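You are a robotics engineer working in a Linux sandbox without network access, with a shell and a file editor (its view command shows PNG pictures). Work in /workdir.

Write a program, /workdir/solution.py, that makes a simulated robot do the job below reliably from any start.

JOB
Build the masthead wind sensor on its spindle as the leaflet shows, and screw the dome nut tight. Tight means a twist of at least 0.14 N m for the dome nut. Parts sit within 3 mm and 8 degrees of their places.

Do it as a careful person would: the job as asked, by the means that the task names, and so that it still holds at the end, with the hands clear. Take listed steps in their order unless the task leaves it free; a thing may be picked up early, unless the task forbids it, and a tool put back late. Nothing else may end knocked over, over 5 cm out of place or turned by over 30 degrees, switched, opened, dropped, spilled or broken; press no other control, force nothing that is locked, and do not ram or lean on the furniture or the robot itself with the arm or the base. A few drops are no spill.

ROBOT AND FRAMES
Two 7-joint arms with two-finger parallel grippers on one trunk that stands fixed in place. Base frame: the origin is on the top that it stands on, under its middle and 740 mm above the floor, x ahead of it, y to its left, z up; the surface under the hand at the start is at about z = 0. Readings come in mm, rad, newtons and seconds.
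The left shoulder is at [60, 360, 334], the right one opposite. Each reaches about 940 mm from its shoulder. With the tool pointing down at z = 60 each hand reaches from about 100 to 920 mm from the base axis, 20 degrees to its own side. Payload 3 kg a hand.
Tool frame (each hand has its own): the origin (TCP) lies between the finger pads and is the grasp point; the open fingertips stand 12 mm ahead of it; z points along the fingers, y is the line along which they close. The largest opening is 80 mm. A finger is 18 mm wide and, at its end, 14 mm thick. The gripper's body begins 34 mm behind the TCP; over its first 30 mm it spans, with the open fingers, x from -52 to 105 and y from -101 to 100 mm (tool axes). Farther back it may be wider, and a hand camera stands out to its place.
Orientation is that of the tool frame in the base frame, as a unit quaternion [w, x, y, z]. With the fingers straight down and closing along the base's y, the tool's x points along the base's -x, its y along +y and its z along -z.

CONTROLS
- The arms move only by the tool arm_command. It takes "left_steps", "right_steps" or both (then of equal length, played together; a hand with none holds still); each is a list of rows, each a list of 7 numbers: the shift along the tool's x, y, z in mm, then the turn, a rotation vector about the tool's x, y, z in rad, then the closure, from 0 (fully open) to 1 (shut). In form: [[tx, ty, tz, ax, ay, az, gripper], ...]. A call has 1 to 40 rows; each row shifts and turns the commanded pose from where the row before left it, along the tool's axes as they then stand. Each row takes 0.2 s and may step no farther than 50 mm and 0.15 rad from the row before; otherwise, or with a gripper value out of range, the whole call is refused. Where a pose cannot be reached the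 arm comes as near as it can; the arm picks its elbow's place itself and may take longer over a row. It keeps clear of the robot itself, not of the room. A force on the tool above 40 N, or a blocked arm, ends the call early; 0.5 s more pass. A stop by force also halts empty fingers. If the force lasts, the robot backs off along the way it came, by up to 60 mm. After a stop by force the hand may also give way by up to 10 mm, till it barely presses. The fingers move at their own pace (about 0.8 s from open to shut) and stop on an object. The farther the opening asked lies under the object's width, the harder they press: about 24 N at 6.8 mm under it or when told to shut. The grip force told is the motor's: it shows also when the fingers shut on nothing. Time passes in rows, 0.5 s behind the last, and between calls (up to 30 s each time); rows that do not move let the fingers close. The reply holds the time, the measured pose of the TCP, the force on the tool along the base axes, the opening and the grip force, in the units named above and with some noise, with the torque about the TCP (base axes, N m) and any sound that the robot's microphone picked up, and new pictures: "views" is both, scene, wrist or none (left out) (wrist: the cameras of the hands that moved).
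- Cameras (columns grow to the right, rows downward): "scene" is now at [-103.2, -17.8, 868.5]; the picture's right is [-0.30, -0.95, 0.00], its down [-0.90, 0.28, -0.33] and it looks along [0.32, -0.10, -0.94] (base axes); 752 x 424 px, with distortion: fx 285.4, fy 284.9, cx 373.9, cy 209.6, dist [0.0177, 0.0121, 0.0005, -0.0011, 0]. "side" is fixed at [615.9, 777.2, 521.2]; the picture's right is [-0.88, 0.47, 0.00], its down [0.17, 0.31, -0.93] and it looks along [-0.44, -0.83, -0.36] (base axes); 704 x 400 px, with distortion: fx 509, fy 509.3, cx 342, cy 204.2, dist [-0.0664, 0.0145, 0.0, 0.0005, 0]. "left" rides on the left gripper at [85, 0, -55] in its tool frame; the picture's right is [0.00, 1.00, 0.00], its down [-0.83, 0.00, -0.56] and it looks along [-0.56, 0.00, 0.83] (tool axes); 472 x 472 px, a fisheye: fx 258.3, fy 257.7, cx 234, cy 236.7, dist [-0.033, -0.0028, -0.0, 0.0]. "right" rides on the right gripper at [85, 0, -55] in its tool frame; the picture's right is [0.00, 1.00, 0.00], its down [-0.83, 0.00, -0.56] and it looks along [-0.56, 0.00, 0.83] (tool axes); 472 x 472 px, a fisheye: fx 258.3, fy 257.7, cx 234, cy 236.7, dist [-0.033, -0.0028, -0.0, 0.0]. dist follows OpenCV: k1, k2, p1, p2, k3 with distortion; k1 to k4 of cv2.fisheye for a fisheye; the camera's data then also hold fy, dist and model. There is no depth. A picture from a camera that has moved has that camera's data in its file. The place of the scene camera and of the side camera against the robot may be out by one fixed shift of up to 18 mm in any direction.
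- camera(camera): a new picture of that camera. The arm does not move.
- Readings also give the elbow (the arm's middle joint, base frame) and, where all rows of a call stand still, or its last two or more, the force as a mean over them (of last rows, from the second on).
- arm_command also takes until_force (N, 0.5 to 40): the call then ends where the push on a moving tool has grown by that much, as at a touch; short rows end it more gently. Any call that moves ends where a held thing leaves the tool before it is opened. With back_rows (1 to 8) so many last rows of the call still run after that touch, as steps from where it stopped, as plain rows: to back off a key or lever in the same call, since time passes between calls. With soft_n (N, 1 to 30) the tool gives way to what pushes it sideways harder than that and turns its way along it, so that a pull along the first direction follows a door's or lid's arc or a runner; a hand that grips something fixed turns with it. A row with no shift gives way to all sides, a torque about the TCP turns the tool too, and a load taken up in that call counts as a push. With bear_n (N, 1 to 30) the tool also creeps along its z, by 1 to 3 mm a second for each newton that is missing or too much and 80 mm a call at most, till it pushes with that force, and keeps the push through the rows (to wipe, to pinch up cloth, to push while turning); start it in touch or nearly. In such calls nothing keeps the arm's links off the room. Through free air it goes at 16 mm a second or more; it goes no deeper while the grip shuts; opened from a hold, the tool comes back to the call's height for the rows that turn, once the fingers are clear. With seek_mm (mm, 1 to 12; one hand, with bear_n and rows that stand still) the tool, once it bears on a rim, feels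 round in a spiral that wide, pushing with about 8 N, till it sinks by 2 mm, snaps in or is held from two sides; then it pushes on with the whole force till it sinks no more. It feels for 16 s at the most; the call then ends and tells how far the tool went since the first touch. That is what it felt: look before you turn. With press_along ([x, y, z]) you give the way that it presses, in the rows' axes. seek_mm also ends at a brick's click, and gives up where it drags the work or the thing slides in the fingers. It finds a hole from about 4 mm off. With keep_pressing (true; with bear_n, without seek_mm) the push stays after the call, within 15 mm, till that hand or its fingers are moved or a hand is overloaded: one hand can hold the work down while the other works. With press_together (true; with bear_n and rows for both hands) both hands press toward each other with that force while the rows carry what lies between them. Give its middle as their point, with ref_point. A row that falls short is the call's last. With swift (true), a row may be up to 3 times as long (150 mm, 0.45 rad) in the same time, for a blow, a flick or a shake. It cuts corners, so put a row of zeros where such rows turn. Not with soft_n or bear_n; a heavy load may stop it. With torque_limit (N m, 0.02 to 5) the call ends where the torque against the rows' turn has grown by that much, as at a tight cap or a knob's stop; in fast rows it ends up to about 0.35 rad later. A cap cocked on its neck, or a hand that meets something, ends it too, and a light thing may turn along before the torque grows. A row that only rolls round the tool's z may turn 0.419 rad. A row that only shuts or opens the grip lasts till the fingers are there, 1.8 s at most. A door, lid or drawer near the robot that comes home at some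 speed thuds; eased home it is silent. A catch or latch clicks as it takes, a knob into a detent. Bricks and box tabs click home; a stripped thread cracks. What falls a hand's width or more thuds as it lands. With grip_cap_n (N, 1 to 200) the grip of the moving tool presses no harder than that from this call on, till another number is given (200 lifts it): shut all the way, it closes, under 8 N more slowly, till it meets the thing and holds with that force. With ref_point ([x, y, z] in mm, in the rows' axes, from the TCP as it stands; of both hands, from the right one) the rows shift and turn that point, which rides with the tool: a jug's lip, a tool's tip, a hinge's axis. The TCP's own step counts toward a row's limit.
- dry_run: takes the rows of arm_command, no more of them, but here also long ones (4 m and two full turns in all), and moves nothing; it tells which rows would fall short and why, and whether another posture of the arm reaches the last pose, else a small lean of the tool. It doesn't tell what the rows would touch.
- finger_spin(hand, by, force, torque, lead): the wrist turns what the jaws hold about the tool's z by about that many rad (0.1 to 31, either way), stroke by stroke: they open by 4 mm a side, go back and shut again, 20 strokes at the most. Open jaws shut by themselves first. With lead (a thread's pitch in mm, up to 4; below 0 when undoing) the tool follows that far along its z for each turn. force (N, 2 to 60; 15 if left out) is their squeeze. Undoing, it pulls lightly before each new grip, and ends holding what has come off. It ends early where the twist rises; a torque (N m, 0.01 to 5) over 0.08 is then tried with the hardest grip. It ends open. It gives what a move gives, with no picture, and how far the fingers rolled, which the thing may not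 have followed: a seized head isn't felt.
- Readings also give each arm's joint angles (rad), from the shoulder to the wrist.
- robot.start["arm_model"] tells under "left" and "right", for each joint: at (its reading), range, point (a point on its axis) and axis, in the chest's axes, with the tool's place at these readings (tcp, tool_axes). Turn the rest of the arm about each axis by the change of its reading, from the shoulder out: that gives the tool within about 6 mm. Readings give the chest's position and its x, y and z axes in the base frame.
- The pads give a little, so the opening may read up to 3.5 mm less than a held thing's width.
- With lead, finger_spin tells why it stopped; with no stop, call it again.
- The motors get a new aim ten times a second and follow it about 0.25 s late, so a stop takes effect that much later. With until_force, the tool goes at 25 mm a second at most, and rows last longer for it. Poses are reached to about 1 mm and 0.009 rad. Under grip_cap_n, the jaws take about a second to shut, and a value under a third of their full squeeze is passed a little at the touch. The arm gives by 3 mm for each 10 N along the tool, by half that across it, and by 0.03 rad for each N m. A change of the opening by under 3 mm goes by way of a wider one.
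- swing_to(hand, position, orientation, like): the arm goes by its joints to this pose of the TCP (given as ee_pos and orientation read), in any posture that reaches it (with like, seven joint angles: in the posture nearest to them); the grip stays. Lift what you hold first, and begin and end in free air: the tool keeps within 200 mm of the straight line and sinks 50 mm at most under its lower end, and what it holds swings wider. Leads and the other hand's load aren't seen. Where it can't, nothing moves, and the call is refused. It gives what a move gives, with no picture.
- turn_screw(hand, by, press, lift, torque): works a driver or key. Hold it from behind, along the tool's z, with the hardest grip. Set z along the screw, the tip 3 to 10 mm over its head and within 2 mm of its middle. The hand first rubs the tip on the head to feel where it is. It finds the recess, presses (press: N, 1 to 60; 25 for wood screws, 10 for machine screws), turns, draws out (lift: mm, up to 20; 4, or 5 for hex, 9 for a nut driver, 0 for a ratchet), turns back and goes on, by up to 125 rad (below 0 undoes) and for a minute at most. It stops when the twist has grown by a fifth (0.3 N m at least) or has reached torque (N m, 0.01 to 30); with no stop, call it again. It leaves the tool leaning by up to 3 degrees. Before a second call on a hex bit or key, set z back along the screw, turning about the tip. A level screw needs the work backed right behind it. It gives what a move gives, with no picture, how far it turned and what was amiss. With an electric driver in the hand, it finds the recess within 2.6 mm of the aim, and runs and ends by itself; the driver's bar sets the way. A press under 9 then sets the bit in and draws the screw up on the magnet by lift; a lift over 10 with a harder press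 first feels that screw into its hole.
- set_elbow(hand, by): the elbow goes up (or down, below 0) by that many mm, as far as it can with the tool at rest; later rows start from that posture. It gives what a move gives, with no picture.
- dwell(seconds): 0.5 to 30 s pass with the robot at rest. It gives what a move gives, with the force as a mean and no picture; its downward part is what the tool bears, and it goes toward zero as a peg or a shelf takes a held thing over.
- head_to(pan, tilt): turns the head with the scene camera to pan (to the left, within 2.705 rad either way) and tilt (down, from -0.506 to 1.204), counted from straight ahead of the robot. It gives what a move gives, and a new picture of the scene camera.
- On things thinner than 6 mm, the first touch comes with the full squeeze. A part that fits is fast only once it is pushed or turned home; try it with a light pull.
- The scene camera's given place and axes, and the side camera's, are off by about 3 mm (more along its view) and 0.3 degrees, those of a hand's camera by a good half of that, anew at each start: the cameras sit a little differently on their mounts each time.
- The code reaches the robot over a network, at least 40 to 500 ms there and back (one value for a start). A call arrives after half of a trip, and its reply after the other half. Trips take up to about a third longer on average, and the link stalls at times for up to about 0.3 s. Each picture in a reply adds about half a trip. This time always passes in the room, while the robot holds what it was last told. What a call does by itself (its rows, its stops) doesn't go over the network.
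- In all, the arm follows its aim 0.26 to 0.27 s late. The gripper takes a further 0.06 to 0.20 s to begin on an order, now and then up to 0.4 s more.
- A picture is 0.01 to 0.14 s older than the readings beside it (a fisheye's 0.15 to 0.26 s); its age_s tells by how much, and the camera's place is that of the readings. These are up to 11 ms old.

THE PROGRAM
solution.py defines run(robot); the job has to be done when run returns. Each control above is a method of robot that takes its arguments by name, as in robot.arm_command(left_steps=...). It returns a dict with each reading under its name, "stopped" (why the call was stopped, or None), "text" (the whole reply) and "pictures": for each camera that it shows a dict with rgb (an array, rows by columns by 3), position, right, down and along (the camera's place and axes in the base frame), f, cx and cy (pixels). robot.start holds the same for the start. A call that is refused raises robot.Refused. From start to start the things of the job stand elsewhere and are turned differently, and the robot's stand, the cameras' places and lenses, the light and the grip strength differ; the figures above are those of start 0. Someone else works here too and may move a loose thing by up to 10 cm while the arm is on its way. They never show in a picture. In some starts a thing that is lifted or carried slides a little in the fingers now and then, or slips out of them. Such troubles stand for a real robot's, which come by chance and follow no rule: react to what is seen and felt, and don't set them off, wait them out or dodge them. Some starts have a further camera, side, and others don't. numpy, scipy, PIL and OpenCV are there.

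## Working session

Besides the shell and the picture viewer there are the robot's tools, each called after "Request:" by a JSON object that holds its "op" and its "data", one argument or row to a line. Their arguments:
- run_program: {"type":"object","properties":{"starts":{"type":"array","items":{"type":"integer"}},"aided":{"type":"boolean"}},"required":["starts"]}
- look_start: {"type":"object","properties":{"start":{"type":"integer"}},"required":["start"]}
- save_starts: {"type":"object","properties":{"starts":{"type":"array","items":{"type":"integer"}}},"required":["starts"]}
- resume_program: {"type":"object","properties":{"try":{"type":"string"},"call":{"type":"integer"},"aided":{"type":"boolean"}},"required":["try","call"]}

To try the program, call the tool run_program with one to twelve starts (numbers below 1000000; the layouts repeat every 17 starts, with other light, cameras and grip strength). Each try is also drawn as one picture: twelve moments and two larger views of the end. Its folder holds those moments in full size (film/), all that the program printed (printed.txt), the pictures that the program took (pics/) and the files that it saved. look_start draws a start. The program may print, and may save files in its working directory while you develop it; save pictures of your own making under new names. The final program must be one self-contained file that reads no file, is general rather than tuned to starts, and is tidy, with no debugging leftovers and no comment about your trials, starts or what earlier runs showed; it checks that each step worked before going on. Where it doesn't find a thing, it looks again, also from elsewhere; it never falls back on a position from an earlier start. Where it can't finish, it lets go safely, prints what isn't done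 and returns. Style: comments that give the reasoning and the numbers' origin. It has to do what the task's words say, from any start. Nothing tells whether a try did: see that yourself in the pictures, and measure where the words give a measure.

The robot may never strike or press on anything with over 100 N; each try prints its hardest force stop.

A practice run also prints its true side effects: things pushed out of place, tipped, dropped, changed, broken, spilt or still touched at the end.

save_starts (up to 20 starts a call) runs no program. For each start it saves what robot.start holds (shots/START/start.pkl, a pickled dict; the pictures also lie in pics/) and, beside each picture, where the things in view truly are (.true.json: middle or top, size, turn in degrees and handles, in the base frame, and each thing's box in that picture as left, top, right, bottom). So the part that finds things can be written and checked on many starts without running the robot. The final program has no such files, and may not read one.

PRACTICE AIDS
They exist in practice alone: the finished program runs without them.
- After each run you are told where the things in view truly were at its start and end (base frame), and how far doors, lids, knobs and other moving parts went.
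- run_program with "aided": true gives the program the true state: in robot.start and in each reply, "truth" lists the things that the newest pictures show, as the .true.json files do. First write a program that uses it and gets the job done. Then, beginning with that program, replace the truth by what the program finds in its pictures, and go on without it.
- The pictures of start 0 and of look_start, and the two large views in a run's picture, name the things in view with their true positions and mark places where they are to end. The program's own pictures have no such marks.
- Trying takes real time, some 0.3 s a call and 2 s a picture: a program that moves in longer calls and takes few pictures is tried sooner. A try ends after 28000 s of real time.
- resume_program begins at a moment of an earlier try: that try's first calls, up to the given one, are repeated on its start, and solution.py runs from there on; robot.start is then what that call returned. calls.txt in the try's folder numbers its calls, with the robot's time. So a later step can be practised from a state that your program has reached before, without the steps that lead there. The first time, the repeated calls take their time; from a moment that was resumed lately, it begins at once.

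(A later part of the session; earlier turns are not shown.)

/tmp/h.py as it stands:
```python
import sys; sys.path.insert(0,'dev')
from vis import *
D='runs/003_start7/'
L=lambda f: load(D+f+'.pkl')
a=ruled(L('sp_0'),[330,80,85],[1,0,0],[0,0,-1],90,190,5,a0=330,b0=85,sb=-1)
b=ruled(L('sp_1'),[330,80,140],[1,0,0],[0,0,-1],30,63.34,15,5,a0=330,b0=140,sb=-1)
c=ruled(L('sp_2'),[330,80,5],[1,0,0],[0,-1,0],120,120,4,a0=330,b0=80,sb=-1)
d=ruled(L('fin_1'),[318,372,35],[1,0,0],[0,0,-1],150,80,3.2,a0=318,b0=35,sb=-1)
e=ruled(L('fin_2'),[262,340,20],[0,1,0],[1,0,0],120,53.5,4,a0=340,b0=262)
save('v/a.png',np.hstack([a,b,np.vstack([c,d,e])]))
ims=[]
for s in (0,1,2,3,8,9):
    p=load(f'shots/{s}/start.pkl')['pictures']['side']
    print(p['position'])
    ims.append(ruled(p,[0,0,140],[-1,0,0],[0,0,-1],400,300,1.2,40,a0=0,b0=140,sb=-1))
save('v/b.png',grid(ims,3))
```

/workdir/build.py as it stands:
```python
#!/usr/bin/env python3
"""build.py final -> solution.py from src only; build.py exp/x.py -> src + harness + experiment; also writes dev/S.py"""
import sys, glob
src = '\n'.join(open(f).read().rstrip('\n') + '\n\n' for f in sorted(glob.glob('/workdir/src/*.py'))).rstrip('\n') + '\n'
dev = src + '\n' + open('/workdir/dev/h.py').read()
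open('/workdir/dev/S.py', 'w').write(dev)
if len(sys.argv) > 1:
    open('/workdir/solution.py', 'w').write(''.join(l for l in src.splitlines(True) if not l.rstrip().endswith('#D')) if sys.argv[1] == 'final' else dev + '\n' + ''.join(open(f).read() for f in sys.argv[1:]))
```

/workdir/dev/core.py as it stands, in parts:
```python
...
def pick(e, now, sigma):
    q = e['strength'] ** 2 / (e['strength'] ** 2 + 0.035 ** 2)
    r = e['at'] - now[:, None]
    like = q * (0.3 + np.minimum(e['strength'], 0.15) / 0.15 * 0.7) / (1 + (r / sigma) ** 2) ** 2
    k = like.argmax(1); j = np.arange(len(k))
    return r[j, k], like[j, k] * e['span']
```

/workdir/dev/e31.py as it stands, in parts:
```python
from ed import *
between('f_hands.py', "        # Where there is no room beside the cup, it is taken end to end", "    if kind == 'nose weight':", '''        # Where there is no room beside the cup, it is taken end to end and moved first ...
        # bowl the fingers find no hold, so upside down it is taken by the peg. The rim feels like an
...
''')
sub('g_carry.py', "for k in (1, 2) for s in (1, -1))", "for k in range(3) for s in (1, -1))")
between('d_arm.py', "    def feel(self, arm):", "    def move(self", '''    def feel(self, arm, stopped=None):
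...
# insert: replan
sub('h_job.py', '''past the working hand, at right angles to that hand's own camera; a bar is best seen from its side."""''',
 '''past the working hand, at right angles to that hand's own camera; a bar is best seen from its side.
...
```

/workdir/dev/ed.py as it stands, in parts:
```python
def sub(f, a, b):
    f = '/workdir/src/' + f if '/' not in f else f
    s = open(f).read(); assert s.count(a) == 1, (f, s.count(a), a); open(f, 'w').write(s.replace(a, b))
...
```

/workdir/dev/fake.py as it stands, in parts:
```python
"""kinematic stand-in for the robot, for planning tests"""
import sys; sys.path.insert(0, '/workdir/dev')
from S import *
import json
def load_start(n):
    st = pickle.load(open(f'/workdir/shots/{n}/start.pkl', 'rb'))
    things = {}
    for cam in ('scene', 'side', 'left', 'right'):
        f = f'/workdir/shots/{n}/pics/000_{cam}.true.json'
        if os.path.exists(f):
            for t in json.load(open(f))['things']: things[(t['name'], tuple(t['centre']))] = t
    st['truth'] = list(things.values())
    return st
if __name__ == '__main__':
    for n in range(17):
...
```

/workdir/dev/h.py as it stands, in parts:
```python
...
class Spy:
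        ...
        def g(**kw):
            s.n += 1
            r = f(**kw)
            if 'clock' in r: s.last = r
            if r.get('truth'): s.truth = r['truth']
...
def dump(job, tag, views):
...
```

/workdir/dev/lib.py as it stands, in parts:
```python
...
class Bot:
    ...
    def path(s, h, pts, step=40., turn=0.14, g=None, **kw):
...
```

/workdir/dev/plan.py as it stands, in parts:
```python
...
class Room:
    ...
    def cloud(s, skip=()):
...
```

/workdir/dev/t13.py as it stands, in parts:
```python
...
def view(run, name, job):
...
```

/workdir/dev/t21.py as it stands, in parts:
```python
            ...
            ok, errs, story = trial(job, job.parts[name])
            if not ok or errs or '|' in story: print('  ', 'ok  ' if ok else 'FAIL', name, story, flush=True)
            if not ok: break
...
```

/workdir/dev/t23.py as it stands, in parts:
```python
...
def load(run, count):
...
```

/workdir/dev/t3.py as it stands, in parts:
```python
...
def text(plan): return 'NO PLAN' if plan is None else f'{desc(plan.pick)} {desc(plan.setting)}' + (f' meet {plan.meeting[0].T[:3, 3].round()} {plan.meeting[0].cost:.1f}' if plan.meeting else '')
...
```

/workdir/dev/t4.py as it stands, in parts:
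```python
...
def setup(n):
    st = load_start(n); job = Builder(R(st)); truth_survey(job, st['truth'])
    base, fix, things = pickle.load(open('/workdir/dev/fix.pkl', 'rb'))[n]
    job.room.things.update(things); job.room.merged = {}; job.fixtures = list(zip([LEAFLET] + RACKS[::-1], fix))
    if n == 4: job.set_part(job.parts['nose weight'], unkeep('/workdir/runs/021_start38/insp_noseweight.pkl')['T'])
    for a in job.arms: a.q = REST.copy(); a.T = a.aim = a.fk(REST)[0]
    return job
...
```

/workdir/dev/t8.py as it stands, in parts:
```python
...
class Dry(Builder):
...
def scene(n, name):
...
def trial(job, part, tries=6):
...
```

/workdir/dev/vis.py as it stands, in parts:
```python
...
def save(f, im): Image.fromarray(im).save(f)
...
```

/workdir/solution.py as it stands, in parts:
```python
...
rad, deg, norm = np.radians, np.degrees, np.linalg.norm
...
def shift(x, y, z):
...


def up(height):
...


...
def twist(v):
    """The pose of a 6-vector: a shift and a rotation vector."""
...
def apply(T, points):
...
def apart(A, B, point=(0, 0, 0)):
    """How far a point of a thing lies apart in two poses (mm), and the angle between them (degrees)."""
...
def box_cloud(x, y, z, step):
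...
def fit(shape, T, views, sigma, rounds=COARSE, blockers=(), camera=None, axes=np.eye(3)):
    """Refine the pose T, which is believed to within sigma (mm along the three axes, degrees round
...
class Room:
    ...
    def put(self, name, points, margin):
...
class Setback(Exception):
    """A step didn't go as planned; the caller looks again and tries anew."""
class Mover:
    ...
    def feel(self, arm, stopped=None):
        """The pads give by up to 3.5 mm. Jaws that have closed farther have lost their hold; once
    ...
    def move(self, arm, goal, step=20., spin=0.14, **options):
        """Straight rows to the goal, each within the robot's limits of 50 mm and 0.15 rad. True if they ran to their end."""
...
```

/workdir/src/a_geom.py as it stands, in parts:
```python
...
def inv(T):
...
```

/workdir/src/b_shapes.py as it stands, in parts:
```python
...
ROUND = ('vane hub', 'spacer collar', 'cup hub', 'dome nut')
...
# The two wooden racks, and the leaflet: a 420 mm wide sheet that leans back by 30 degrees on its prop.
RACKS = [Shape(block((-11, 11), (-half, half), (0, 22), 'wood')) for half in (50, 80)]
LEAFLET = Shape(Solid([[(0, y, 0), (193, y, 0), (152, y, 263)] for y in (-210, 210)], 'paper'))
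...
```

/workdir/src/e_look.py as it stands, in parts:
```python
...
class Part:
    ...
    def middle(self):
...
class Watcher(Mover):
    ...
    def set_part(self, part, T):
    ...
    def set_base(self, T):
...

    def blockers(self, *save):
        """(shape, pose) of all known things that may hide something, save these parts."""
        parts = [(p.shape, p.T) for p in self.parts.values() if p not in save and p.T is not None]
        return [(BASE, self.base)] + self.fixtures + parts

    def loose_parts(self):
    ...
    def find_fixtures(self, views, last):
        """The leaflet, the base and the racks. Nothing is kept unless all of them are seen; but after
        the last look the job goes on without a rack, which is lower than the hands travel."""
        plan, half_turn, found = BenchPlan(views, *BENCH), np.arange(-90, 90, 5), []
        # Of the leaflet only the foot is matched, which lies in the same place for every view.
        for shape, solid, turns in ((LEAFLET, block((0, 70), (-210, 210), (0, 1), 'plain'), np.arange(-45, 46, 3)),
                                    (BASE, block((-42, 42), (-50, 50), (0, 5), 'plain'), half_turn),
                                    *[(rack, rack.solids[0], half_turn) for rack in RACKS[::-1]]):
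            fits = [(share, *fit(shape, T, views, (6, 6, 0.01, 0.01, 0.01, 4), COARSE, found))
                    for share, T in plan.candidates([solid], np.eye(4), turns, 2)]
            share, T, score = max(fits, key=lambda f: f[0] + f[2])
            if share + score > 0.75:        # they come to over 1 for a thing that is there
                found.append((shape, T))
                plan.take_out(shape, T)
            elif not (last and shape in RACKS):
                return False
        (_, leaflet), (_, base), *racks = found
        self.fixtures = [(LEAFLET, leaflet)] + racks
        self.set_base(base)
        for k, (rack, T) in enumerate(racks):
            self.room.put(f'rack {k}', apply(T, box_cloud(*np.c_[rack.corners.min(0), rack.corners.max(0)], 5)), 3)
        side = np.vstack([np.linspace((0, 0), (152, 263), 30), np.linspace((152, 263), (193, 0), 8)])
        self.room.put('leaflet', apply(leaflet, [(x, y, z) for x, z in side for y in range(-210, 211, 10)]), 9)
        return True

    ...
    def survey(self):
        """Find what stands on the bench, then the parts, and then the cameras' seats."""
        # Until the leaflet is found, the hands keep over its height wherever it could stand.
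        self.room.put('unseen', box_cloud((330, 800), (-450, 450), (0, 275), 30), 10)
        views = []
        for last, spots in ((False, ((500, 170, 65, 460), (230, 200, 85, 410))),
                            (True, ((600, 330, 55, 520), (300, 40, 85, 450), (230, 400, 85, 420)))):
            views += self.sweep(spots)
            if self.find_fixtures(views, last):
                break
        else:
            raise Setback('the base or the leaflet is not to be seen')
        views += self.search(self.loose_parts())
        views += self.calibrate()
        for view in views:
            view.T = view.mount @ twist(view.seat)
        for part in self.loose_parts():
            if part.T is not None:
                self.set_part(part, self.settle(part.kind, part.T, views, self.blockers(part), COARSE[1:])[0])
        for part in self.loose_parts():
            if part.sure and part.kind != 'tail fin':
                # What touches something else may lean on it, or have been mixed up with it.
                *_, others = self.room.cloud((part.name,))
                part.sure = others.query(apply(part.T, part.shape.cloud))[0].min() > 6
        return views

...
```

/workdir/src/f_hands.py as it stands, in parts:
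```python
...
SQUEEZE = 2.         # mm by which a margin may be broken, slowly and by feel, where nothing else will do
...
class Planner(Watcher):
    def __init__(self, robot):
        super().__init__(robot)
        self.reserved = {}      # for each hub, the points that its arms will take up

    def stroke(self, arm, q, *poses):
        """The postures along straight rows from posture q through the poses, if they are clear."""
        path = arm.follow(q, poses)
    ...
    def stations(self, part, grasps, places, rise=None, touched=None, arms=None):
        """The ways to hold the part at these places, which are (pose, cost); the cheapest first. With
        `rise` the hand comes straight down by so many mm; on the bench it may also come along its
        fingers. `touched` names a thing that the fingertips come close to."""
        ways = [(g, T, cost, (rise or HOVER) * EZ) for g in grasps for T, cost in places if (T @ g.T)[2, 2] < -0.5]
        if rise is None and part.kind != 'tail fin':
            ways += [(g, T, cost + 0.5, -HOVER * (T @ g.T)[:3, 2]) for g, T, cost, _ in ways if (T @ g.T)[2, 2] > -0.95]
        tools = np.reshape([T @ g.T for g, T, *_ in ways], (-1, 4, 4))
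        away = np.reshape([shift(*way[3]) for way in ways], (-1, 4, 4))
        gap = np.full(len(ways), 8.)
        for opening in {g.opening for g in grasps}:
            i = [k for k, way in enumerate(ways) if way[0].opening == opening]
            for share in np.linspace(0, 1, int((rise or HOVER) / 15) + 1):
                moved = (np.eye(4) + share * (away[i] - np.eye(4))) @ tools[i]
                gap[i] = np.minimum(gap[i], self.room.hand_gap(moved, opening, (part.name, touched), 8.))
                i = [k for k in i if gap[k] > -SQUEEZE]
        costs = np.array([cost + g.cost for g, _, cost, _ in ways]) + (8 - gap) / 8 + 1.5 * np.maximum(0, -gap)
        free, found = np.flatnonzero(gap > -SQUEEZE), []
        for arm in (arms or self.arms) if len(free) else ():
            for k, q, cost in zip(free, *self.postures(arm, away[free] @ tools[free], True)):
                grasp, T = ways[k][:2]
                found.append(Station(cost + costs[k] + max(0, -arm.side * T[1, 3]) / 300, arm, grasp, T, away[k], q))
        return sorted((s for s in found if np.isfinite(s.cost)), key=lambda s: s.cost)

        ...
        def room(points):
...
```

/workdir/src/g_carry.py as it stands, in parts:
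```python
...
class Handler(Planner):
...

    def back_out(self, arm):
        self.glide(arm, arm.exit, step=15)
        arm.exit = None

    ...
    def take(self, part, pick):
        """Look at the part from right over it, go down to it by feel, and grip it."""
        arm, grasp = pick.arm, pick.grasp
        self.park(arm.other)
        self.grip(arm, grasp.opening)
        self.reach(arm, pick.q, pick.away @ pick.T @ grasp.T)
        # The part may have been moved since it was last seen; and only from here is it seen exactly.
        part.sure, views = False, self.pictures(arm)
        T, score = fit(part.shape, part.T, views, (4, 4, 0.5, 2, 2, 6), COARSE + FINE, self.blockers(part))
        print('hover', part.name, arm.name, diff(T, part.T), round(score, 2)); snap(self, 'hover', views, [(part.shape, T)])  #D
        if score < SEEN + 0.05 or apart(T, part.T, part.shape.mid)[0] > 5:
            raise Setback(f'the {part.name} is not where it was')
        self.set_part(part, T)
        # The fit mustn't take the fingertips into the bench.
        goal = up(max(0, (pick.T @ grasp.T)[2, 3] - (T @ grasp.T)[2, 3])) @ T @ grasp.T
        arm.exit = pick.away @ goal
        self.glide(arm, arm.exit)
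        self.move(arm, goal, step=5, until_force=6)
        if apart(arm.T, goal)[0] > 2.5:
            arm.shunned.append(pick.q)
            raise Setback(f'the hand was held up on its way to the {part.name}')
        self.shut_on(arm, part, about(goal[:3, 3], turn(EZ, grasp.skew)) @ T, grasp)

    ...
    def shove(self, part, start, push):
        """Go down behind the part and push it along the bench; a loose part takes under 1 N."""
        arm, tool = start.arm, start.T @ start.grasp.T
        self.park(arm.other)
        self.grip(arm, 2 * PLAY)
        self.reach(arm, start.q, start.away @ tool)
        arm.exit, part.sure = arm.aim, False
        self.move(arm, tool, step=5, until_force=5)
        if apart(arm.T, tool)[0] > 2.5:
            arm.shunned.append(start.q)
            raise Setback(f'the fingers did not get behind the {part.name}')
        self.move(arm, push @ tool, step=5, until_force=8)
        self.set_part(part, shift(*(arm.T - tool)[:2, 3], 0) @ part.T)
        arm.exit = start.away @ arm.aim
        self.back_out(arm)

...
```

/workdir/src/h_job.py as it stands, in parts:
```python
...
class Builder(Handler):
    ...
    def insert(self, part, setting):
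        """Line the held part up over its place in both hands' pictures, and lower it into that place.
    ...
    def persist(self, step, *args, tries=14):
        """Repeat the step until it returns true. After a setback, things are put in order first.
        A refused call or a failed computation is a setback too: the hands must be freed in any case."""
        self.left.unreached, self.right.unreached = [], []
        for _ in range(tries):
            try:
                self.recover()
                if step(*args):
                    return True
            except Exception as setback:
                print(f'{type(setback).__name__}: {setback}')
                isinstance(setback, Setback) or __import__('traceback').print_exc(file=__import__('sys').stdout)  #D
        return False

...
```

```bash
cd /workdir; cat > /tmp/p.py <<'EOF'
import sys; sys.path.insert(0, '/workdir/dev')
from ed import *
sub('b_shapes.py', "(0, 22), 'wood')) for half in (50, 80)]", "(0, 26), 'wood')) for half in (50, 78)]")
sub('e_look.py', """    def blockers(self, *save):""", """    def set_racks(self, racks):
        self.fixtures[1:] = racks
        for k, (rack, T) in enumerate(racks):
            self.room.put(f'rack {k}', apply(T, box_cloud(*np.c_[rack.corners.min(0), rack.corners.max(0)], 5)), 3)

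    def blockers(self, *save):""")
sub('e_look.py', """        self.fixtures = [(LEAFLET, leaflet)] + racks
        self.set_base(base)
        for k, (rack, T) in enumerate(racks):
            self.room.put(f'rack {k}', apply(T, box_cloud(*np.c_[rack.corners.min(0), rack.corners.max(0)], 5)), 3)
""", """        self.fixtures = [(LEAFLET, leaflet)]
        self.set_base(base)
        self.set_racks(racks)
""")
sub('e_look.py', """        \"\"\"Find what stands on the bench, then the parts, and then the cameras' seats.\"\"\"""",
 """        \"\"\"Find what stands on the bench, the parts and the cameras' seats; with those, fit racks and parts anew.\"\"\"""")
sub('e_look.py', """            view.T = view.mount @ twist(view.seat)
        for part in self.loose_parts():
            if part.T is not None:""", """            view.T = view.mount @ twist(view.seat)
        self.set_racks([(rack, fit(rack, T, views, (6, 6, 0.01, 0.01, 0.01, 4))[0]) for rack, T in self.fixtures[1:]])
        for part in self.loose_parts():
            if part.T is not None:""")
sub('f_hands.py', """will take up

    def stroke""", """will take up
        self.balked = []        # the tool poses that a hand was held up short of, in the present step

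    def stroke""")
sub('f_hands.py', """        costs = np.array([cost + g.cost for g, _, cost, _ in ways]) + (8 - gap) / 8 + 1.5 * np.maximum(0, -gap)
        free, found = np.flatnonzero(gap > -SQUEEZE), []
""", """        # Within 6 mm and 12 degrees of where they were held up, the fingers would meet the same thing
        # again. Such a grasp is put off, and after a second time given up.
        balks = sum((norm((tools - T)[:, :3, 3], axis=1) < 6) & (np.abs(tools[:, :3, 1] @ T[:3, 1]) > np.cos(rad(12)))
                    for T in self.balked)
        costs = np.array([cost + g.cost for g, _, cost, _ in ways]) + (8 - gap) / 8 + 1.5 * np.maximum(0, -gap) + 3 * balks
        free, found = np.flatnonzero((gap > -SQUEEZE) & (balks < 2)), []
""")
sub('g_carry.py', """    def back_out(self, arm):""", """    def go_down(self, station, goal, part):
        \"\"\"Go to the part by feel. At 15 mm a second the arm's lag of 0.27 s adds only about 13 N to a touch.\"\"\"
        self.move(station.arm, goal, step=3, until_force=6)
        if apart(station.arm.T, goal)[0] > 2.5:
            station.arm.shunned.append(station.q)
            self.balked.append(goal)
            raise Setback(f'the hand was held up on its way to the {part.name}')

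    def back_out(self, arm):""")
sub('g_carry.py', """        self.move(arm, goal, step=5, until_force=6)
        if apart(arm.T, goal)[0] > 2.5:
            arm.shunned.append(pick.q)
            raise Setback(f'the hand was held up on its way to the {part.name}')
""", """        self.go_down(pick, goal, part)
""")
sub('g_carry.py', """        self.move(arm, tool, step=5, until_force=5)
        if apart(arm.T, tool)[0] > 2.5:
            arm.shunned.append(start.q)
            raise Setback(f'the fingers did not get behind the {part.name}')
""", """        self.go_down(start, tool, part)
""")
sub('h_job.py', "self.left.unreached, self.right.unreached = [], []", "self.left.unreached, self.right.unreached, self.balked = [], [], []")
sub('/workdir/dev/t4.py', "job.fixtures = list(zip([LEAFLET] + RACKS[::-1], fix))", "job.fixtures = list(zip([LEAFLET] + RACKS[::-1], fix)); job.set_racks([(RACKS[1], job.base @ shift(-20, -270, 0)), (RACKS[0], job.base @ shift(-60, 260, 0))])")
EOF
python3 /tmp/p.py; python3 build.py; cp dev/keep/final_v3.py solution.py; cd dev
sed -i 's/T1, sc = fit(rack, T0, views\[4:\].*/T1, sc = fit(rack, T0, views, (6, 6, 0.01, 0.01, 0.01, 4))/' t23.py
(python3 t23.py 051_start94 051_start95 051_start96 051_start97 051_start98 048_start86 > /tmp/a.txt 2>&1 & python3 t23.py 050_start90 050_start91 050_start92 050_start93 048_start87 048_start88 048_start89 > /tmp/b.txt 2>&1; wait); cat /tmp/a.txt /tmp/b.txt
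sed -i "s/if not ok or errs or '|' in story/if not ok or errs or '|' in story or name == 'tail fin'/" t21.py
```

```text
051_start94 base [320.  -19.7] | far [ -24.  -271.8] -0.1 -> near [ -20.1 -269.5] 0.0 (0.77) | far [-62.4 257. ] 0.1 -> near [-60.6 259.6] 0.2 (0.68)
051_start95 base [320.4  80.2] | far [ -21.9 -272. ] 0.2 -> near [ -19.2 -270.6] 0.1 (0.82) | far [-59.6 258.5] 0.1 -> near [-60.1 259.7] 0.1 (0.69)
051_start96 base [270.6 -19.9] | far [ -20.5 -272.2] 0.6 -> near [ -21.2 -270.4] 0.0 (0.70) | far [-63.  257.5] 0.1 -> near [-60.7 259.9] -0.0 (0.69)
051_start97 base [270.5  30.3] | far [ -19.1 -272. ] -0.1 -> near [ -19.3 -270.5] 0.0 (0.79) | far [-60.5 260. ] 0.1 -> near [-60.7 259.9] 0.0 (0.68)
051_start98 base [320.3  30.8] | far [ -20.4 -272.9] -0.0 -> near [ -19.5 -270.5] 0.2 (0.76) | far [-59.7 259.8] 0.0 -> near [-60.5 260.1] 0.3 (0.73)
048_start86 base [319.9 -19.4] | far [ -23.3 -271.4] -0.2 -> near [ -20.  -268.9] 0.0 (0.71) | far [-60.2 259.8] -0.3 -> near [-60.6 260.4] 0.1 (0.69)
050_start90 base [319.7  30.5] | far [ -21.5 -269.2] 0.1 -> near [ -20.5 -269.2] -0.1 (0.71) | far [-60.5 259.2] -0.2 -> near [-60.3 260. ] 0.0 (0.72)
050_start91 base [320.4  80. ] | far [ -21.5 -269.9] -0.0 -> near [ -20.9 -270.1] -0.2 (0.70) | far [-61.3 260.3] -0.4 -> near [-60.4 260.2] 0.0 (0.69)
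050_start92 base [320.7  80.6] | far [ -20.2 -269.3] 0.1 -> near [ -19.7 -271.4] 0.0 (0.78) | far [-62.8 258.3] 0.3 -> near [-60.5 259.7] 0.2 (0.72)
050_start93 base [320.5 -69.6] | far [ -21.1 -271.9] -0.1 -> near [ -19.8 -271.3] 0.2 (0.70) | far [-60.4 258.6] -0.9 -> near [-60.5 259.8] 0.0 (0.70)
048_start87 base [320.  -20.2] | far [ -21.7 -269.4] 0.1 -> near [ -21.  -269.3] -0.1 (0.69) | far [-59.6 259.1] -1.3 -> near [-60.5 260.2] -0.1 (0.67)
048_start88 base [319.9  80.6] | far [ -20.5 -269.9] 0.0 -> near [ -18.7 -269.7] 0.0 (0.67) | far [-60.9 258.2] -0.1 -> near [-59.8 260.1] -0.0 (0.68)
048_start89 base [268.5  29.3] | far [ -19.9 -269.6] 0.2 -> near [ -19.7 -268.6] 0.1 (0.71) | far [-61.4 260.4] -0.5 -> near [-60.2 259.6] 0.1 (0.64)
```

```bash
cd /workdir/dev; python3 -c "
from t4 import *
j = setup(9); print(j.base[:2, :2].round(2), [T[:2, 3].round() for _, T in j.fixtures])"; (python3 t21.py 4 9 0 1 2 3 4 5 6 7 > /tmp/a.txt 2>&1 &  python3 t21.py 4 14 8 10 11 12 13 15 16 > /tmp/b.txt 2>&1; wait); cat /tmp/a.txt /tmp/b.txt | cut -c1-260
```

```text
[[1. 0.]
 [0. 1.]] [array([ 554., -158.]), array([ 300., -290.]), array([260., 240.])]
Still running in the background as job /tmp/bash_jobs.1000/edf5437cb59d (pid 2655).
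```

```bash
cat /tmp/bash_jobs.1000/edf5437cb59d/stdout; cd /workdir/dev; cat > t25.py <<'EOF'
"""offline: layout 9's cup beside the rack, with every pick held up"""
from t8 import *
job = scene(9, 'cup arm 1'); part = min((p for p in job.parts.values() if p.kind == 'cup arm'), key=lambda p: p.middle[0]); print(part.middle)
class Balk(Dry):
    def fetch(s, part, plan):
        Dry.fetch(s, part, plan)
        if norm(part.middle - start) < 5: s.balked.append(plan.pick.T @ plan.pick.grasp.T); raise Setback('held')
start = part.middle; job.__class__ = Balk; print(trial(job, part, 14))
EOF
python3 t25.py
```

```text
[[1. 0.]
 [0. 1.]] [array([ 554., -158.]), array([ 300., -290.]), array([260., 240.])]
L9 prep [] 90
   ok   tail fin r2.7(l2 w8)-r0.9(l0 w8)  [2s]
   ok   cup arm 2 l2.5(l9 w36)-l2.9(l9 w36) | aside | l0.5(l7 w36)>r0.3(l0 w7)  [6s]
   parked True 71
L0 prep [] 90
   ok   tail fin r3.7(l26 w8)-r2.4(l24 w8)  [1s]
   parked True 90
L1 prep ['cup arm 2:l1.3(l7 w36)-l2.0(l7 w36)', 'aside'] 90
   ok   tail fin r2.9(l2 w8)-r0.3(l0 w8)  [1s]
   parked True 82
L2 prep [] 90
   ok   tail fin r3.1(l2 w8)-r0.3(l0 w8)  [3s]
   parked True 74
L3 prep ['cup arm 1:r1.2(l7 w36)-r1.3(l7 w36)', 'aside'] 90
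   ok   tail fin l3.0(l2 w8)-l1.0(l0 w8)  [2s]
   parked True 54
L4 prep ['spacer collar:l1.1(l42 w38)-l1.7(l42 w38)', 'aside'] 90
   ok   nose weight r2.2(l21 w7)-r3.6(l1 w7) | aside | r2.5(l14 w14)>l3.0(l4 w8) | aside | l0.1(l17 w8)-l0.9(l0 w8)  [29s]
   ok   tail fin r3.7(l26 w8)-r2.1(l24 w8)  [3s]
   ok   cup arm 2 l5.6(l12 w68)-l5.8(l12 w68) | aside | l0.4(l7 w36)>r0.3(l0 w7)  [5s]
   parked True 90
L5 prep ['cup arm 1:r0.9(l7 w36)-r1.2(l7 w36)', 'aside'] 90
   ok   tail fin r3.3(l2 w8)-r1.1(l0 w8)  [2s]
   ok   cup arm 3 r2.8(l14 w36)-r2.4(l14 w36) | aside | r0.2(l7 w36)>l0.3(l0 w7)  [10s]
   parked True 118
L6 prep ['cup arm 2:r2.0(l12 w36)-r3.2(l12 w36)', 'aside'] 90
   ok   tail fin l2.9(l2 w8)-l1.1(l0 w8)  [2s]
   parked True 192
L7 prep ['spacer collar:l0.1(l42 w38)-l2.4(l42 w38)', 'aside'] 90
   ok   tail fin l3.0(l2 w8)-l1.0(l0 w8)  [2s]
   parked True 80
L14 prep ['cup arm 3:r2.3(l22 w36)-r2.4(l22 w36)', 'aside'] 70
   ok   nose weight r3.3(l4 w8)-r3.8(l4 w8) | aside | r0.5(l17 w8)-r2.1(l0 w8)  [7s]
   ok   tail fin l4.4(l42 w2)-l5.7(l40 w2)  [1s]
   ok   spacer collar l3.0(l42 w38)-l0.9(l42 w38) | r2.3(l42 w38)-r1.6(l42 w38) Setback: no free way for the left arm [15s]
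   parked True 76
L8 prep ['cup arm 2:l1.8(l7 w36)-l2.0(l7 w36)', 'aside'] 90
   ok   tail fin r2.1(l2 w8)-r0.9(l0 w8)  [1s]
   parked True 45
L10 prep ['cup arm 3:r0.7(l7 w36)-r2.5(l7 w36)', 'aside'] 90
   ok   nose weight r1.0(l7 w8)-r2.6(l7 w8) | aside | r0.0(l17 w8)-r1.4(l0 w8)  [13s]
   ok   tail fin l3.0(l2 w8)-l0.9(l0 w8)  [1s]
   parked True 75
L11 prep [] 90
   ok   tail fin r2.9(l2 w8)-r0.9(l0 w8)  [4s]
   parked True 93
L12 prep ['cup arm 1:l0.6(l17 w36)-l2.5(l17 w36)', 'aside'] 90
   ok   tail fin r4.0(l14 w8)-r2.3(l12 w8)  [2s]
   parked True 55
L13 prep ['cup arm 1:r0.7(l7 w36)-r1.6(l7 w36)', 'aside', 'dome nut:r0.7(l0 w36)-r2.2(l0 w36)', 'aside'] 90
   ok   nose weight r6.4(l25 w8)-r7.1(l25 w8) | aside | r1.0(l17 w8)-r1.2(l0 w8)  [4s]
   ok   tail fin l2.8(l2 w8)-l1.2(l0 w8)  [1s]
   ok   cup arm 2 r1.3(l14 w36)-r2.0(l14 w36) | aside | r0.6(l7 w36)>l0.3(l0 w7)  [7s]
   parked True 105
L15 prep [] 90
   ok   tail fin l2.7(l14 w8)-l2.7(l12 w8)  [1s]
   ok   spacer collar r4.9(l30 w38)-r3.3(l30 w38) | aside | r0.5(l42 w38)-r1.4(l42 w38)  [10s]
   parked True 57
L16 prep ['cup arm 3:l1.2(l7 w36)-l2.4(l7 w36)', 'aside'] 90
   ok   tail fin r2.6(l2 w8)-r0.9(l0 w8)  [2s]
   parked True 68
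[ 255.07 -221.08    6.9 ]
(True, 'l2.6(l9 w36)-l3.0(l9 w36) | l4.6(l4 w36)-l2.6(l4 w36) | l3.6(l0 w65)-l3.8(l0 w65) | l5.6(l9 w36)-l3.0(l9 w36) | l7.6(l4 w36)-l2.2(l4 w36) | l6.6(l0 w65)-l3.8(l0 w65) | shove l6.7(l0 w0) | l1.4(l7 w36)>r0.2(l0 w7) Setback: held [29s]')
```

```bash
cd /workdir; python3 build.py final; md5sum solution.py; cp solution.py dev/keep/final_v4.py; awk 'length > 130' solution.py | wc -l; python3 -c "import solution"; rm -rf __pycache__
```

```text
e047758bb3abc74c4b562ba16b5185aa  solution.py
0
```

Request:
{"op": "run_program", "data": {
  "starts": [111,100,101,102,103,104]
}}

```text
start 111: the program ran to its end; ended at 1014 s after 406 calls; force stops 0; side effects: none; picture: runs/052_start111/film.png
truly, at the start (base frame, mm): vane hub middle [377.0, 204.0, 15.0], turned 68.0 degrees; spacer collar middle [430.0, -86.0, 8.0], turned -166.0 degrees; cup hub middle [168.0, 45.0, 15.0], turned -7.0 degrees; tail fin middle [318.0, 272.0, 34.0], turned 0.0 degrees; nose weight middle [177.0, -13.0, 7.0], turned -159.0 degrees; cup arm middle [375.0, -137.0, 7.0], turned 111.0 degrees; cup arm middle [255.0, -221.0, 7.0], turned 42.0 degrees; cup arm middle [429.0, -223.0, 7.0], turned 105.0 degrees; dome nut middle [167.0, -98.0, 11.0], turned 171.0 degrees; leaflet middle [647.0, -146.0, 133.0], turned -80.0 degrees
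truly, at the end (base frame, mm): vane hub middle [320.0, -20.0, 77.0], turned 95.0 degrees; spacer collar middle [320.0, -20.0, 99.0], turned -166.0 degrees; cup hub middle [320.0, -20.0, 122.0], turned -59.0 degrees; tail fin middle [313.0, 52.0, 88.0], turned 95.0 degrees; nose weight middle [323.0, -58.0, 80.0], turned -85.0 degrees; cup arm middle [345.0, 15.0, 130.0], turned 61.0 degrees; cup arm middle [277.0, -15.0, 130.0], turned -179.0 degrees; cup arm middle [338.0, -59.0, 130.0], turned -59.0 degrees; dome nut middle [320.0, -20.0, 147.0], turned -143.0 degrees
The vane hub is mounted.
The nose weight is mounted.
The tail fin is mounted.
The nose weight is mounted.
The spacer collar is mounted.
The cup hub is mounted.
The cup arm 1 is mounted.
The cup arm 2 is mounted.
The cup arm 3 is mounted.
The sensor is built; the dome nut is tight at 0.36 N m.

start 100: the program ran to its end; ended at 1020 s after 424 calls; force stops 0; side effects: none; picture: runs/052_start100/film.png
truly, at the start (base frame, mm): vane hub middle [206.0, 216.0, 15.0], turned 62.0 degrees; spacer collar middle [196.0, 386.0, 8.0], turned -169.0 degrees; cup hub middle [452.0, -120.0, 15.0], turned 106.0 degrees; tail fin middle [318.0, 372.0, 34.0], turned 0.0 degrees; nose weight middle [328.0, 210.0, 7.0], turned -1.0 degrees; cup arm middle [385.0, -141.0, 7.0], turned 149.0 degrees; cup arm middle [305.0, -309.0, 7.0], turned 95.0 degrees; cup arm middle [343.0, -83.0, 7.0], turned -91.0 degrees; dome nut middle [268.0, -32.0, 11.0], turned 135.0 degrees; leaflet middle [621.0, 32.0, 133.0], turned -93.0 degrees
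truly, at the end (base frame, mm): vane hub middle [320.0, 80.0, 77.0], turned 94.0 degrees; spacer collar middle [320.0, 80.0, 99.0], turned 55.0 degrees; cup hub middle [320.0, 80.0, 122.0], turned 178.0 degrees; tail fin middle [315.0, 152.0, 88.0], turned 94.0 degrees; nose weight middle [323.0, 42.0, 80.0], turned -86.0 degrees; cup arm middle [278.0, 87.0, 130.0], turned 178.0 degrees; cup arm middle [336.0, 40.0, 130.0], turned -62.0 degrees; cup arm middle [347.0, 114.0, 130.0], turned 58.0 degrees; dome nut middle [320.0, 80.0, 147.0], turned 140.0 degrees
The vane hub is mounted.
The nose weight is mounted.
The tail fin is mounted.
The spacer collar is mounted.
The cup hub is mounted.
The cup arm 1 is mounted.
The cup arm 2 is mounted.
The cup arm 1 is mounted.
The cup arm 3 is mounted.
The sensor is built; the dome nut is tight at 0.40 N m.

start 101: the program ran to its end; ended at 1031 s after 449 calls; force stops 0; side effects: none; picture: runs/052_start101/film.png
truly, at the start (base frame, mm): vane hub middle [114.0, 206.0, 15.0], turned -165.0 degrees; spacer collar middle [190.0, 143.0, 8.0], turned -69.0 degrees; cup hub middle [447.0, -146.0, 15.0], turned 47.0 degrees; tail fin middle [318.0, 272.0, 34.0], turned 0.0 degrees; nose weight middle [373.0, 117.0, 7.0], turned 159.0 degrees; cup arm middle [500.0, 6.0, 7.0], turned 85.0 degrees; cup arm middle [150.0, -12.0, 7.0], turned 45.0 degrees; cup arm middle [389.0, 24.0, 7.0], turned 173.0 degrees; dome nut middle [356.0, -166.0, 11.0], turned -151.0 degrees; leaflet middle [637.0, 0.0, 133.0], turned -98.0 degrees
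truly, at the end (base frame, mm): vane hub middle [320.0, -20.0, 77.0], turned -87.0 degrees; spacer collar middle [320.0, -20.0, 99.0], turned -27.0 degrees; cup hub middle [320.0, -20.0, 122.0], turned 55.0 degrees; tail fin middle [316.0, 52.0, 88.0], turned 93.0 degrees; nose weight middle [322.0, -58.0, 80.0], turned -87.0 degrees; cup arm middle [333.0, -62.0, 130.0], turned -65.0 degrees; cup arm middle [349.0, 12.0, 130.0], turned 55.0 degrees; cup arm middle [278.0, -11.0, 130.0], turned 175.0 degrees; dome nut middle [320.0, -20.0, 147.0], turned -149.0 degrees
The vane hub is mounted.
The nose weight is mounted.
The tail fin is mounted.
The nose weight is mounted.
The spacer collar is mounted.
The cup hub is mounted.
The cup arm 1 is mounted.
The cup arm 2 is mounted.
The cup arm 3 is mounted.
The sensor is built; the dome nut is tight at 0.36 N m.

start 102: the program ran to its end; ended at 588 s after 312 calls; force stops 0; side effects: none; picture: runs/052_start102/film.png
truly, at the start (base frame, mm): vane hub middle [87.0, 25.0, 15.0], turned 118.0 degrees; spacer collar middle [91.0, 165.0, 8.0], turned 44.0 degrees; cup hub middle [317.0, -32.0, 15.0], turned -93.0 degrees; tail fin middle [218.0, 272.0, 34.0], turned 0.0 degrees; nose weight middle [277.0, 140.0, 7.0], turned 136.0 degrees; cup arm middle [306.0, -355.0, 7.0], turned -5.0 degrees; cup arm middle [302.0, -181.0, 7.0], turned 71.0 degrees; cup arm middle [82.0, -108.0, 7.0], turned 153.0 degrees; dome nut middle [165.0, -161.0, 11.0], turned -70.0 degrees; leaflet middle [470.0, 33.0, 133.0], turned -88.0 degrees
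truly, at the end (base frame, mm): vane hub middle [220.0, -20.0, 77.0], turned 93.0 degrees; spacer collar middle [95.0, 263.0, 8.0], turned 38.0 degrees; cup hub middle [317.0, -32.0, 15.0], turned -93.0 degrees; tail fin middle [216.0, 52.0, 88.0], turned 93.0 degrees; nose weight middle [222.0, -58.0, 80.0], turned -87.0 degrees; cup arm middle [306.0, -355.0, 7.0], turned -5.0 degrees; cup arm middle [302.0, -181.0, 7.0], turned 71.0 degrees; cup arm middle [82.0, -108.0, 7.0], turned 153.0 degrees; dome nut middle [165.0, -161.0, 11.0], turned -70.0 degrees
The vane hub is mounted.
The nose weight is mounted.
The tail fin is mounted.
Setback: the spacer collar is not where it was
Setback: no hand gets at the spacer collar
Setback: no hand gets at the spacer collar
Setback: no hand gets at the spacer collar
Setback: no hand gets at the spacer collar
Setback: no hand gets at the spacer collar
Setback: no hand gets at the spacer collar
Setback: no hand gets at the spacer collar
Setback: no hand gets at the spacer collar
Setback: no hand gets at the spacer collar
Setback: no hand gets at the spacer collar
Setback: no hand gets at the spacer collar
Setback: no hand gets at the spacer collar
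Setback: no hand gets at the spacer collar
Not done: mounting the spacer collar, mounting the cup hub, mounting the cup arm 1, mounting the cup arm 2, mounting the cup arm 3, mounting the dome nut, tightening the dome nut.

start 103: the program ran to its end; ended at 976 s after 464 calls; force stops 0; side effects: none; picture: runs/052_start103/film.png
truly, at the start (base frame, mm): vane hub middle [176.0, 187.0, 15.0], turned 12.0 degrees; spacer collar middle [425.0, 21.0, 8.0], turned 177.0 degrees; cup hub middle [282.0, -142.0, 15.0], turned -109.0 degrees; tail fin middle [318.0, 272.0, 34.0], turned 0.0 degrees; nose weight middle [313.0, 196.0, 7.0], turned 19.0 degrees; cup arm middle [458.0, -57.0, 7.0], turned 129.0 degrees; cup arm middle [321.0, 38.0, 8.0], turned 65.0 degrees; cup arm middle [402.0, -395.0, 7.0], turned 49.0 degrees; dome nut middle [182.0, -138.0, 11.0], turned -6.0 degrees; leaflet middle [633.0, -70.0, 133.0], turned -99.0 degrees
truly, at the end (base frame, mm): vane hub middle [320.0, -20.0, 77.0], turned -85.0 degrees; spacer collar middle [320.0, -20.0, 99.0], turned 99.0 degrees; cup hub middle [320.0, -20.0, 122.0], turned -59.0 degrees; tail fin middle [314.0, 52.0, 88.0], turned 95.0 degrees; nose weight middle [323.0, -58.0, 80.0], turned -85.0 degrees; cup arm middle [346.0, 15.0, 130.0], turned 61.0 degrees; cup arm middle [337.0, -60.0, 130.0], turned -59.0 degrees; cup arm middle [277.0, -15.0, 130.0], turned -179.0 degrees; dome nut middle [320.0, -20.0, 147.0], turned 32.0 degrees
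Setback: the vane hub slipped in the fingers
The vane hub is mounted.
The nose weight is mounted.
The tail fin is mounted.
The nose weight is mounted.
The spacer collar is mounted.
The cup hub is mounted.
The cup arm 1 is mounted.
The cup arm 2 is mounted.
The cup arm 3 is mounted.
Setback: the dome nut is not where it was
The sensor is built; the dome nut is tight at 0.51 N m.

start 104: the program ran to its end; ended at 1093 s after 448 calls; force stops 1, the hardest at 40 N; side effects: none; picture: runs/052_start104/film.png
truly, at the start (base frame, mm): vane hub middle [274.0, -157.0, 15.0], turned 32.0 degrees; spacer collar middle [132.0, 164.0, 8.0], turned 140.0 degrees; cup hub middle [461.0, 19.0, 15.0], turned 30.0 degrees; tail fin middle [318.0, 272.0, 34.0], turned 0.0 degrees; nose weight middle [380.0, 96.0, 7.0], turned 94.0 degrees; cup arm middle [166.0, -50.0, 7.0], turned -17.0 degrees; cup arm middle [371.0, -185.0, 7.0], turned -31.0 degrees; cup arm middle [171.0, -97.0, 7.0], turned 151.0 degrees; dome nut middle [439.0, 176.0, 11.0], turned 133.0 degrees; leaflet middle [648.0, -41.0, 133.0], turned -85.0 degrees
truly, at the end (base frame, mm): vane hub middle [320.0, -20.0, 77.0], turned 88.0 degrees; spacer collar middle [320.0, -20.0, 99.0], turned 102.0 degrees; cup hub middle [320.0, -20.0, 122.0], turned 61.0 degrees; tail fin middle [322.0, 53.0, 88.0], turned 88.0 degrees; nose weight middle [319.0, -57.0, 80.0], turned -92.0 degrees; cup arm middle [277.0, -15.0, 130.0], turned -179.0 degrees; cup arm middle [346.0, 15.0, 130.0], turned 61.0 degrees; cup arm middle [337.0, -59.0, 130.0], turned -59.0 degrees; dome nut middle [320.0, -20.0, 147.0], turned 45.0 degrees
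The vane hub is mounted.
The nose weight is mounted.
The tail fin is mounted.
The nose weight is mounted.
The spacer collar is mounted.
The cup hub is mounted.
The cup arm 1 is mounted.
Warning: stopped in row 1 (right hand): the force on the tool passed its limit at 40 N (the readings are from after the stop); the commanded pose is now the measured one
Setback: the fingers did not close on the cup arm 2 as planned
The cup arm 2 is mounted.
The cup arm 3 is mounted.
The sensor is built; the dome nut is tight at 0.43 N m.
```

```bash
cd /workdir; cd runs/052_start102; python3 - <<'EOF'
from PIL import Image, ImageDraw
import json, glob, os
names = [os.path.basename(f)[:-5] for f in sorted(glob.glob('pics/*.json'))][-28:]
pos = {n: [round(v) for v in json.load(open(f'pics/{n}.json'))['position']] for n in names}
use = []
for n in names:
    if all(sum((a - b) ** 2 for a, b in zip(pos[n], pos[m])) > 900 for m in use): use.append(n)
print({n: pos[n] for n in use})
W = Image.new('RGB', (3*472, 2*472))
for i, n in enumerate(use[:6]):
    im = Image.open(f'pics/{n}.png').convert('RGB'); ImageDraw.Draw(im).text((5, 5), n + ' ' + str(pos[n]), fill='yellow')
    W.paste(im, (i % 3 * 472, i // 3 * 472))
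W.save('/workdir/v/s102.png')
EOF
grep -l "near the robot" /workdir/runs/*/log.txt /workdir/runs/*/printed.txt 2>/dev/null
```

```text
{'194_left': [473, -5, 418], '207_left': [96, 202, 155], '217_left': [150, -54, 234], '222_left': [146, 234, 186], '228_left': [301, 382, 219], '235_left': [110, 206, 188]}
/workdir/runs/049_start89/printed.txt
```

View /workdir/v/s102.png

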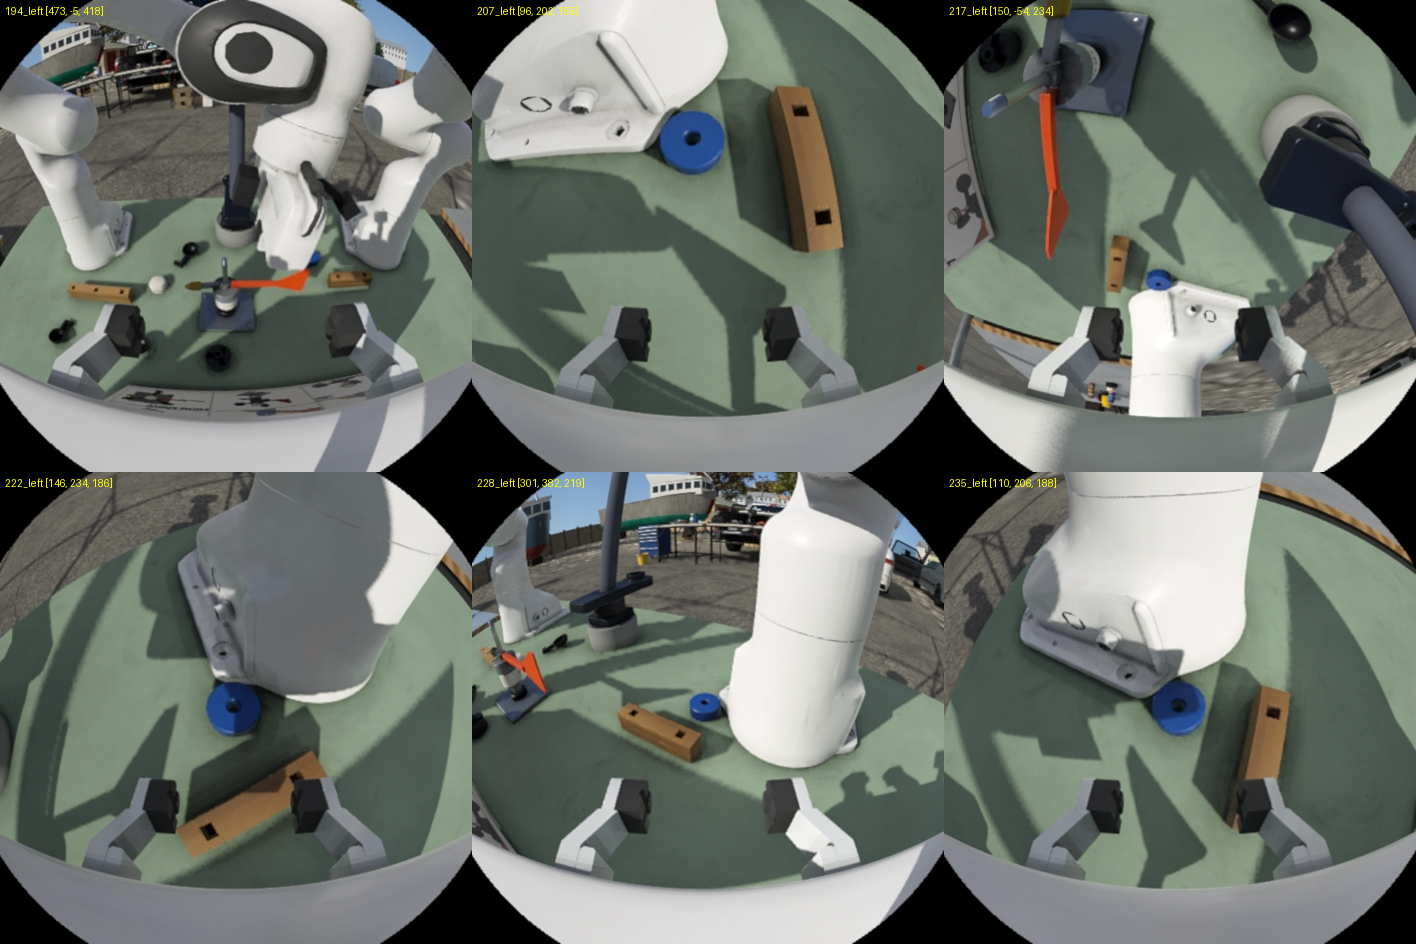

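```bash
cd /workdir; rm -rf dev/keep/src_v4; cp -r src dev/keep/src_v4; cat > dev/t26.py <<'EOF'
"""offline: round parts moved by up to 10 cm in their turn; only tight places are planned"""
from t8 import *
seed, count = map(int, sys.argv[1:3]); rng = np.random.default_rng(seed); total = 0
for it in range(count):
    n = int(rng.integers(17)); name = ROUND[rng.integers(4)]; job = scene(n, name); part = job.parts[name]
    pts, m, tree = job.room.cloud((name,))
    for _ in range(50):
        a = rng.uniform(0, 6.28); T = shift(*rng.uniform(50, 100) * np.array([np.cos(a), np.sin(a)]), 0) @ part.T
        P = apply(T, part.shape.cloud); d, j = tree.query(P); L = apply(inv(job.fixtures[0][1]), P)
        inside = any(norm(T[:2, 3] - c) < r for c, r in (((60, 360), 80), ((60, -360), 80), ((0, 0), 50))) or (T[0, 3] < 60 and 264 < abs(T[1, 3]) < 456)
        if d.min() > 5 and not inside and not ((L[:, 0] > 0) & (np.abs(L[:, 1]) < 210)).any(): break
    total += 1
    if (d - m[j]).min() > 35: continue
    job.set_part(part, T); ok, story = trial(job, part, 4)
    print('ok  ' if ok else 'FAIL', total, f'L{n:<2d} {name:13s} at {T[:2, 3].round()} rel {(T - job.base)[:2, 3].round()}', story, flush=True)
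    if not ok: pickle.dump((n, name, T), open(f'/workdir/dev/moved_{seed}_{it}.pkl', 'wb'))
print('total', total)
EOF
cd dev; (timeout 560 python3 t26.py 1 200 > /tmp/a.txt 2>&1 & timeout 560 python3 t26.py 2 200 > /tmp/b.txt 2>&1; wait); cat /tmp/a.txt /tmp/b.txt | cut -c1-200 | grep 'FAIL\|shove\|total'; tail -qn1 /tmp/a.txt /tmp/b.txt | cut -c1-60; cat /tmp/a.txt /tmp/b.txt | wc -l
```

```text
FAIL 79 L16 vane hub      at [ 63. 250.] rel [-257.  270.]  Setback: no hand gets at the vane hub [4s]
ok   106 L11 spacer collar at [87.  0.] rel [-183.   20.] shove r18.6(l45 w0) | r0.4(l42 w38)-r0.9(l42 w38)  [13s]
FAIL 111 L14 cup hub       at [171. 306.] rel [-99. 176.]  Setback: no hand gets at the cup hub [18s]
ok   116 L8  spacer collar at [ 86. -21.] rel [-234.   49.] shove l16.7(l45 w0) | r0.3(l42 w38)-r0.9(l42 w38)  [9s]
FAIL 153 L14 cup hub       at [ 68. 250.] rel [-202.  120.]  Setback: no hand gets at the cup hub [4s]
FAIL 187 L15 spacer collar at [152. 424.] rel [-168.  344.]  Setback: no hand gets at the spacer collar [17s]
total 200
FAIL 17 L16 vane hub      at [148. 279.] rel [-172.  299.]  Setback: no hand gets at the vane hub [21s]
ok   21 L1  vane hub      at [149. 279.] rel [-171.  299.] shove r20.6(l27 w0) | l3.0(l42 w43)-l1.0(l42 w43)  [7s]
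total 200
total 200
total 200
184
```

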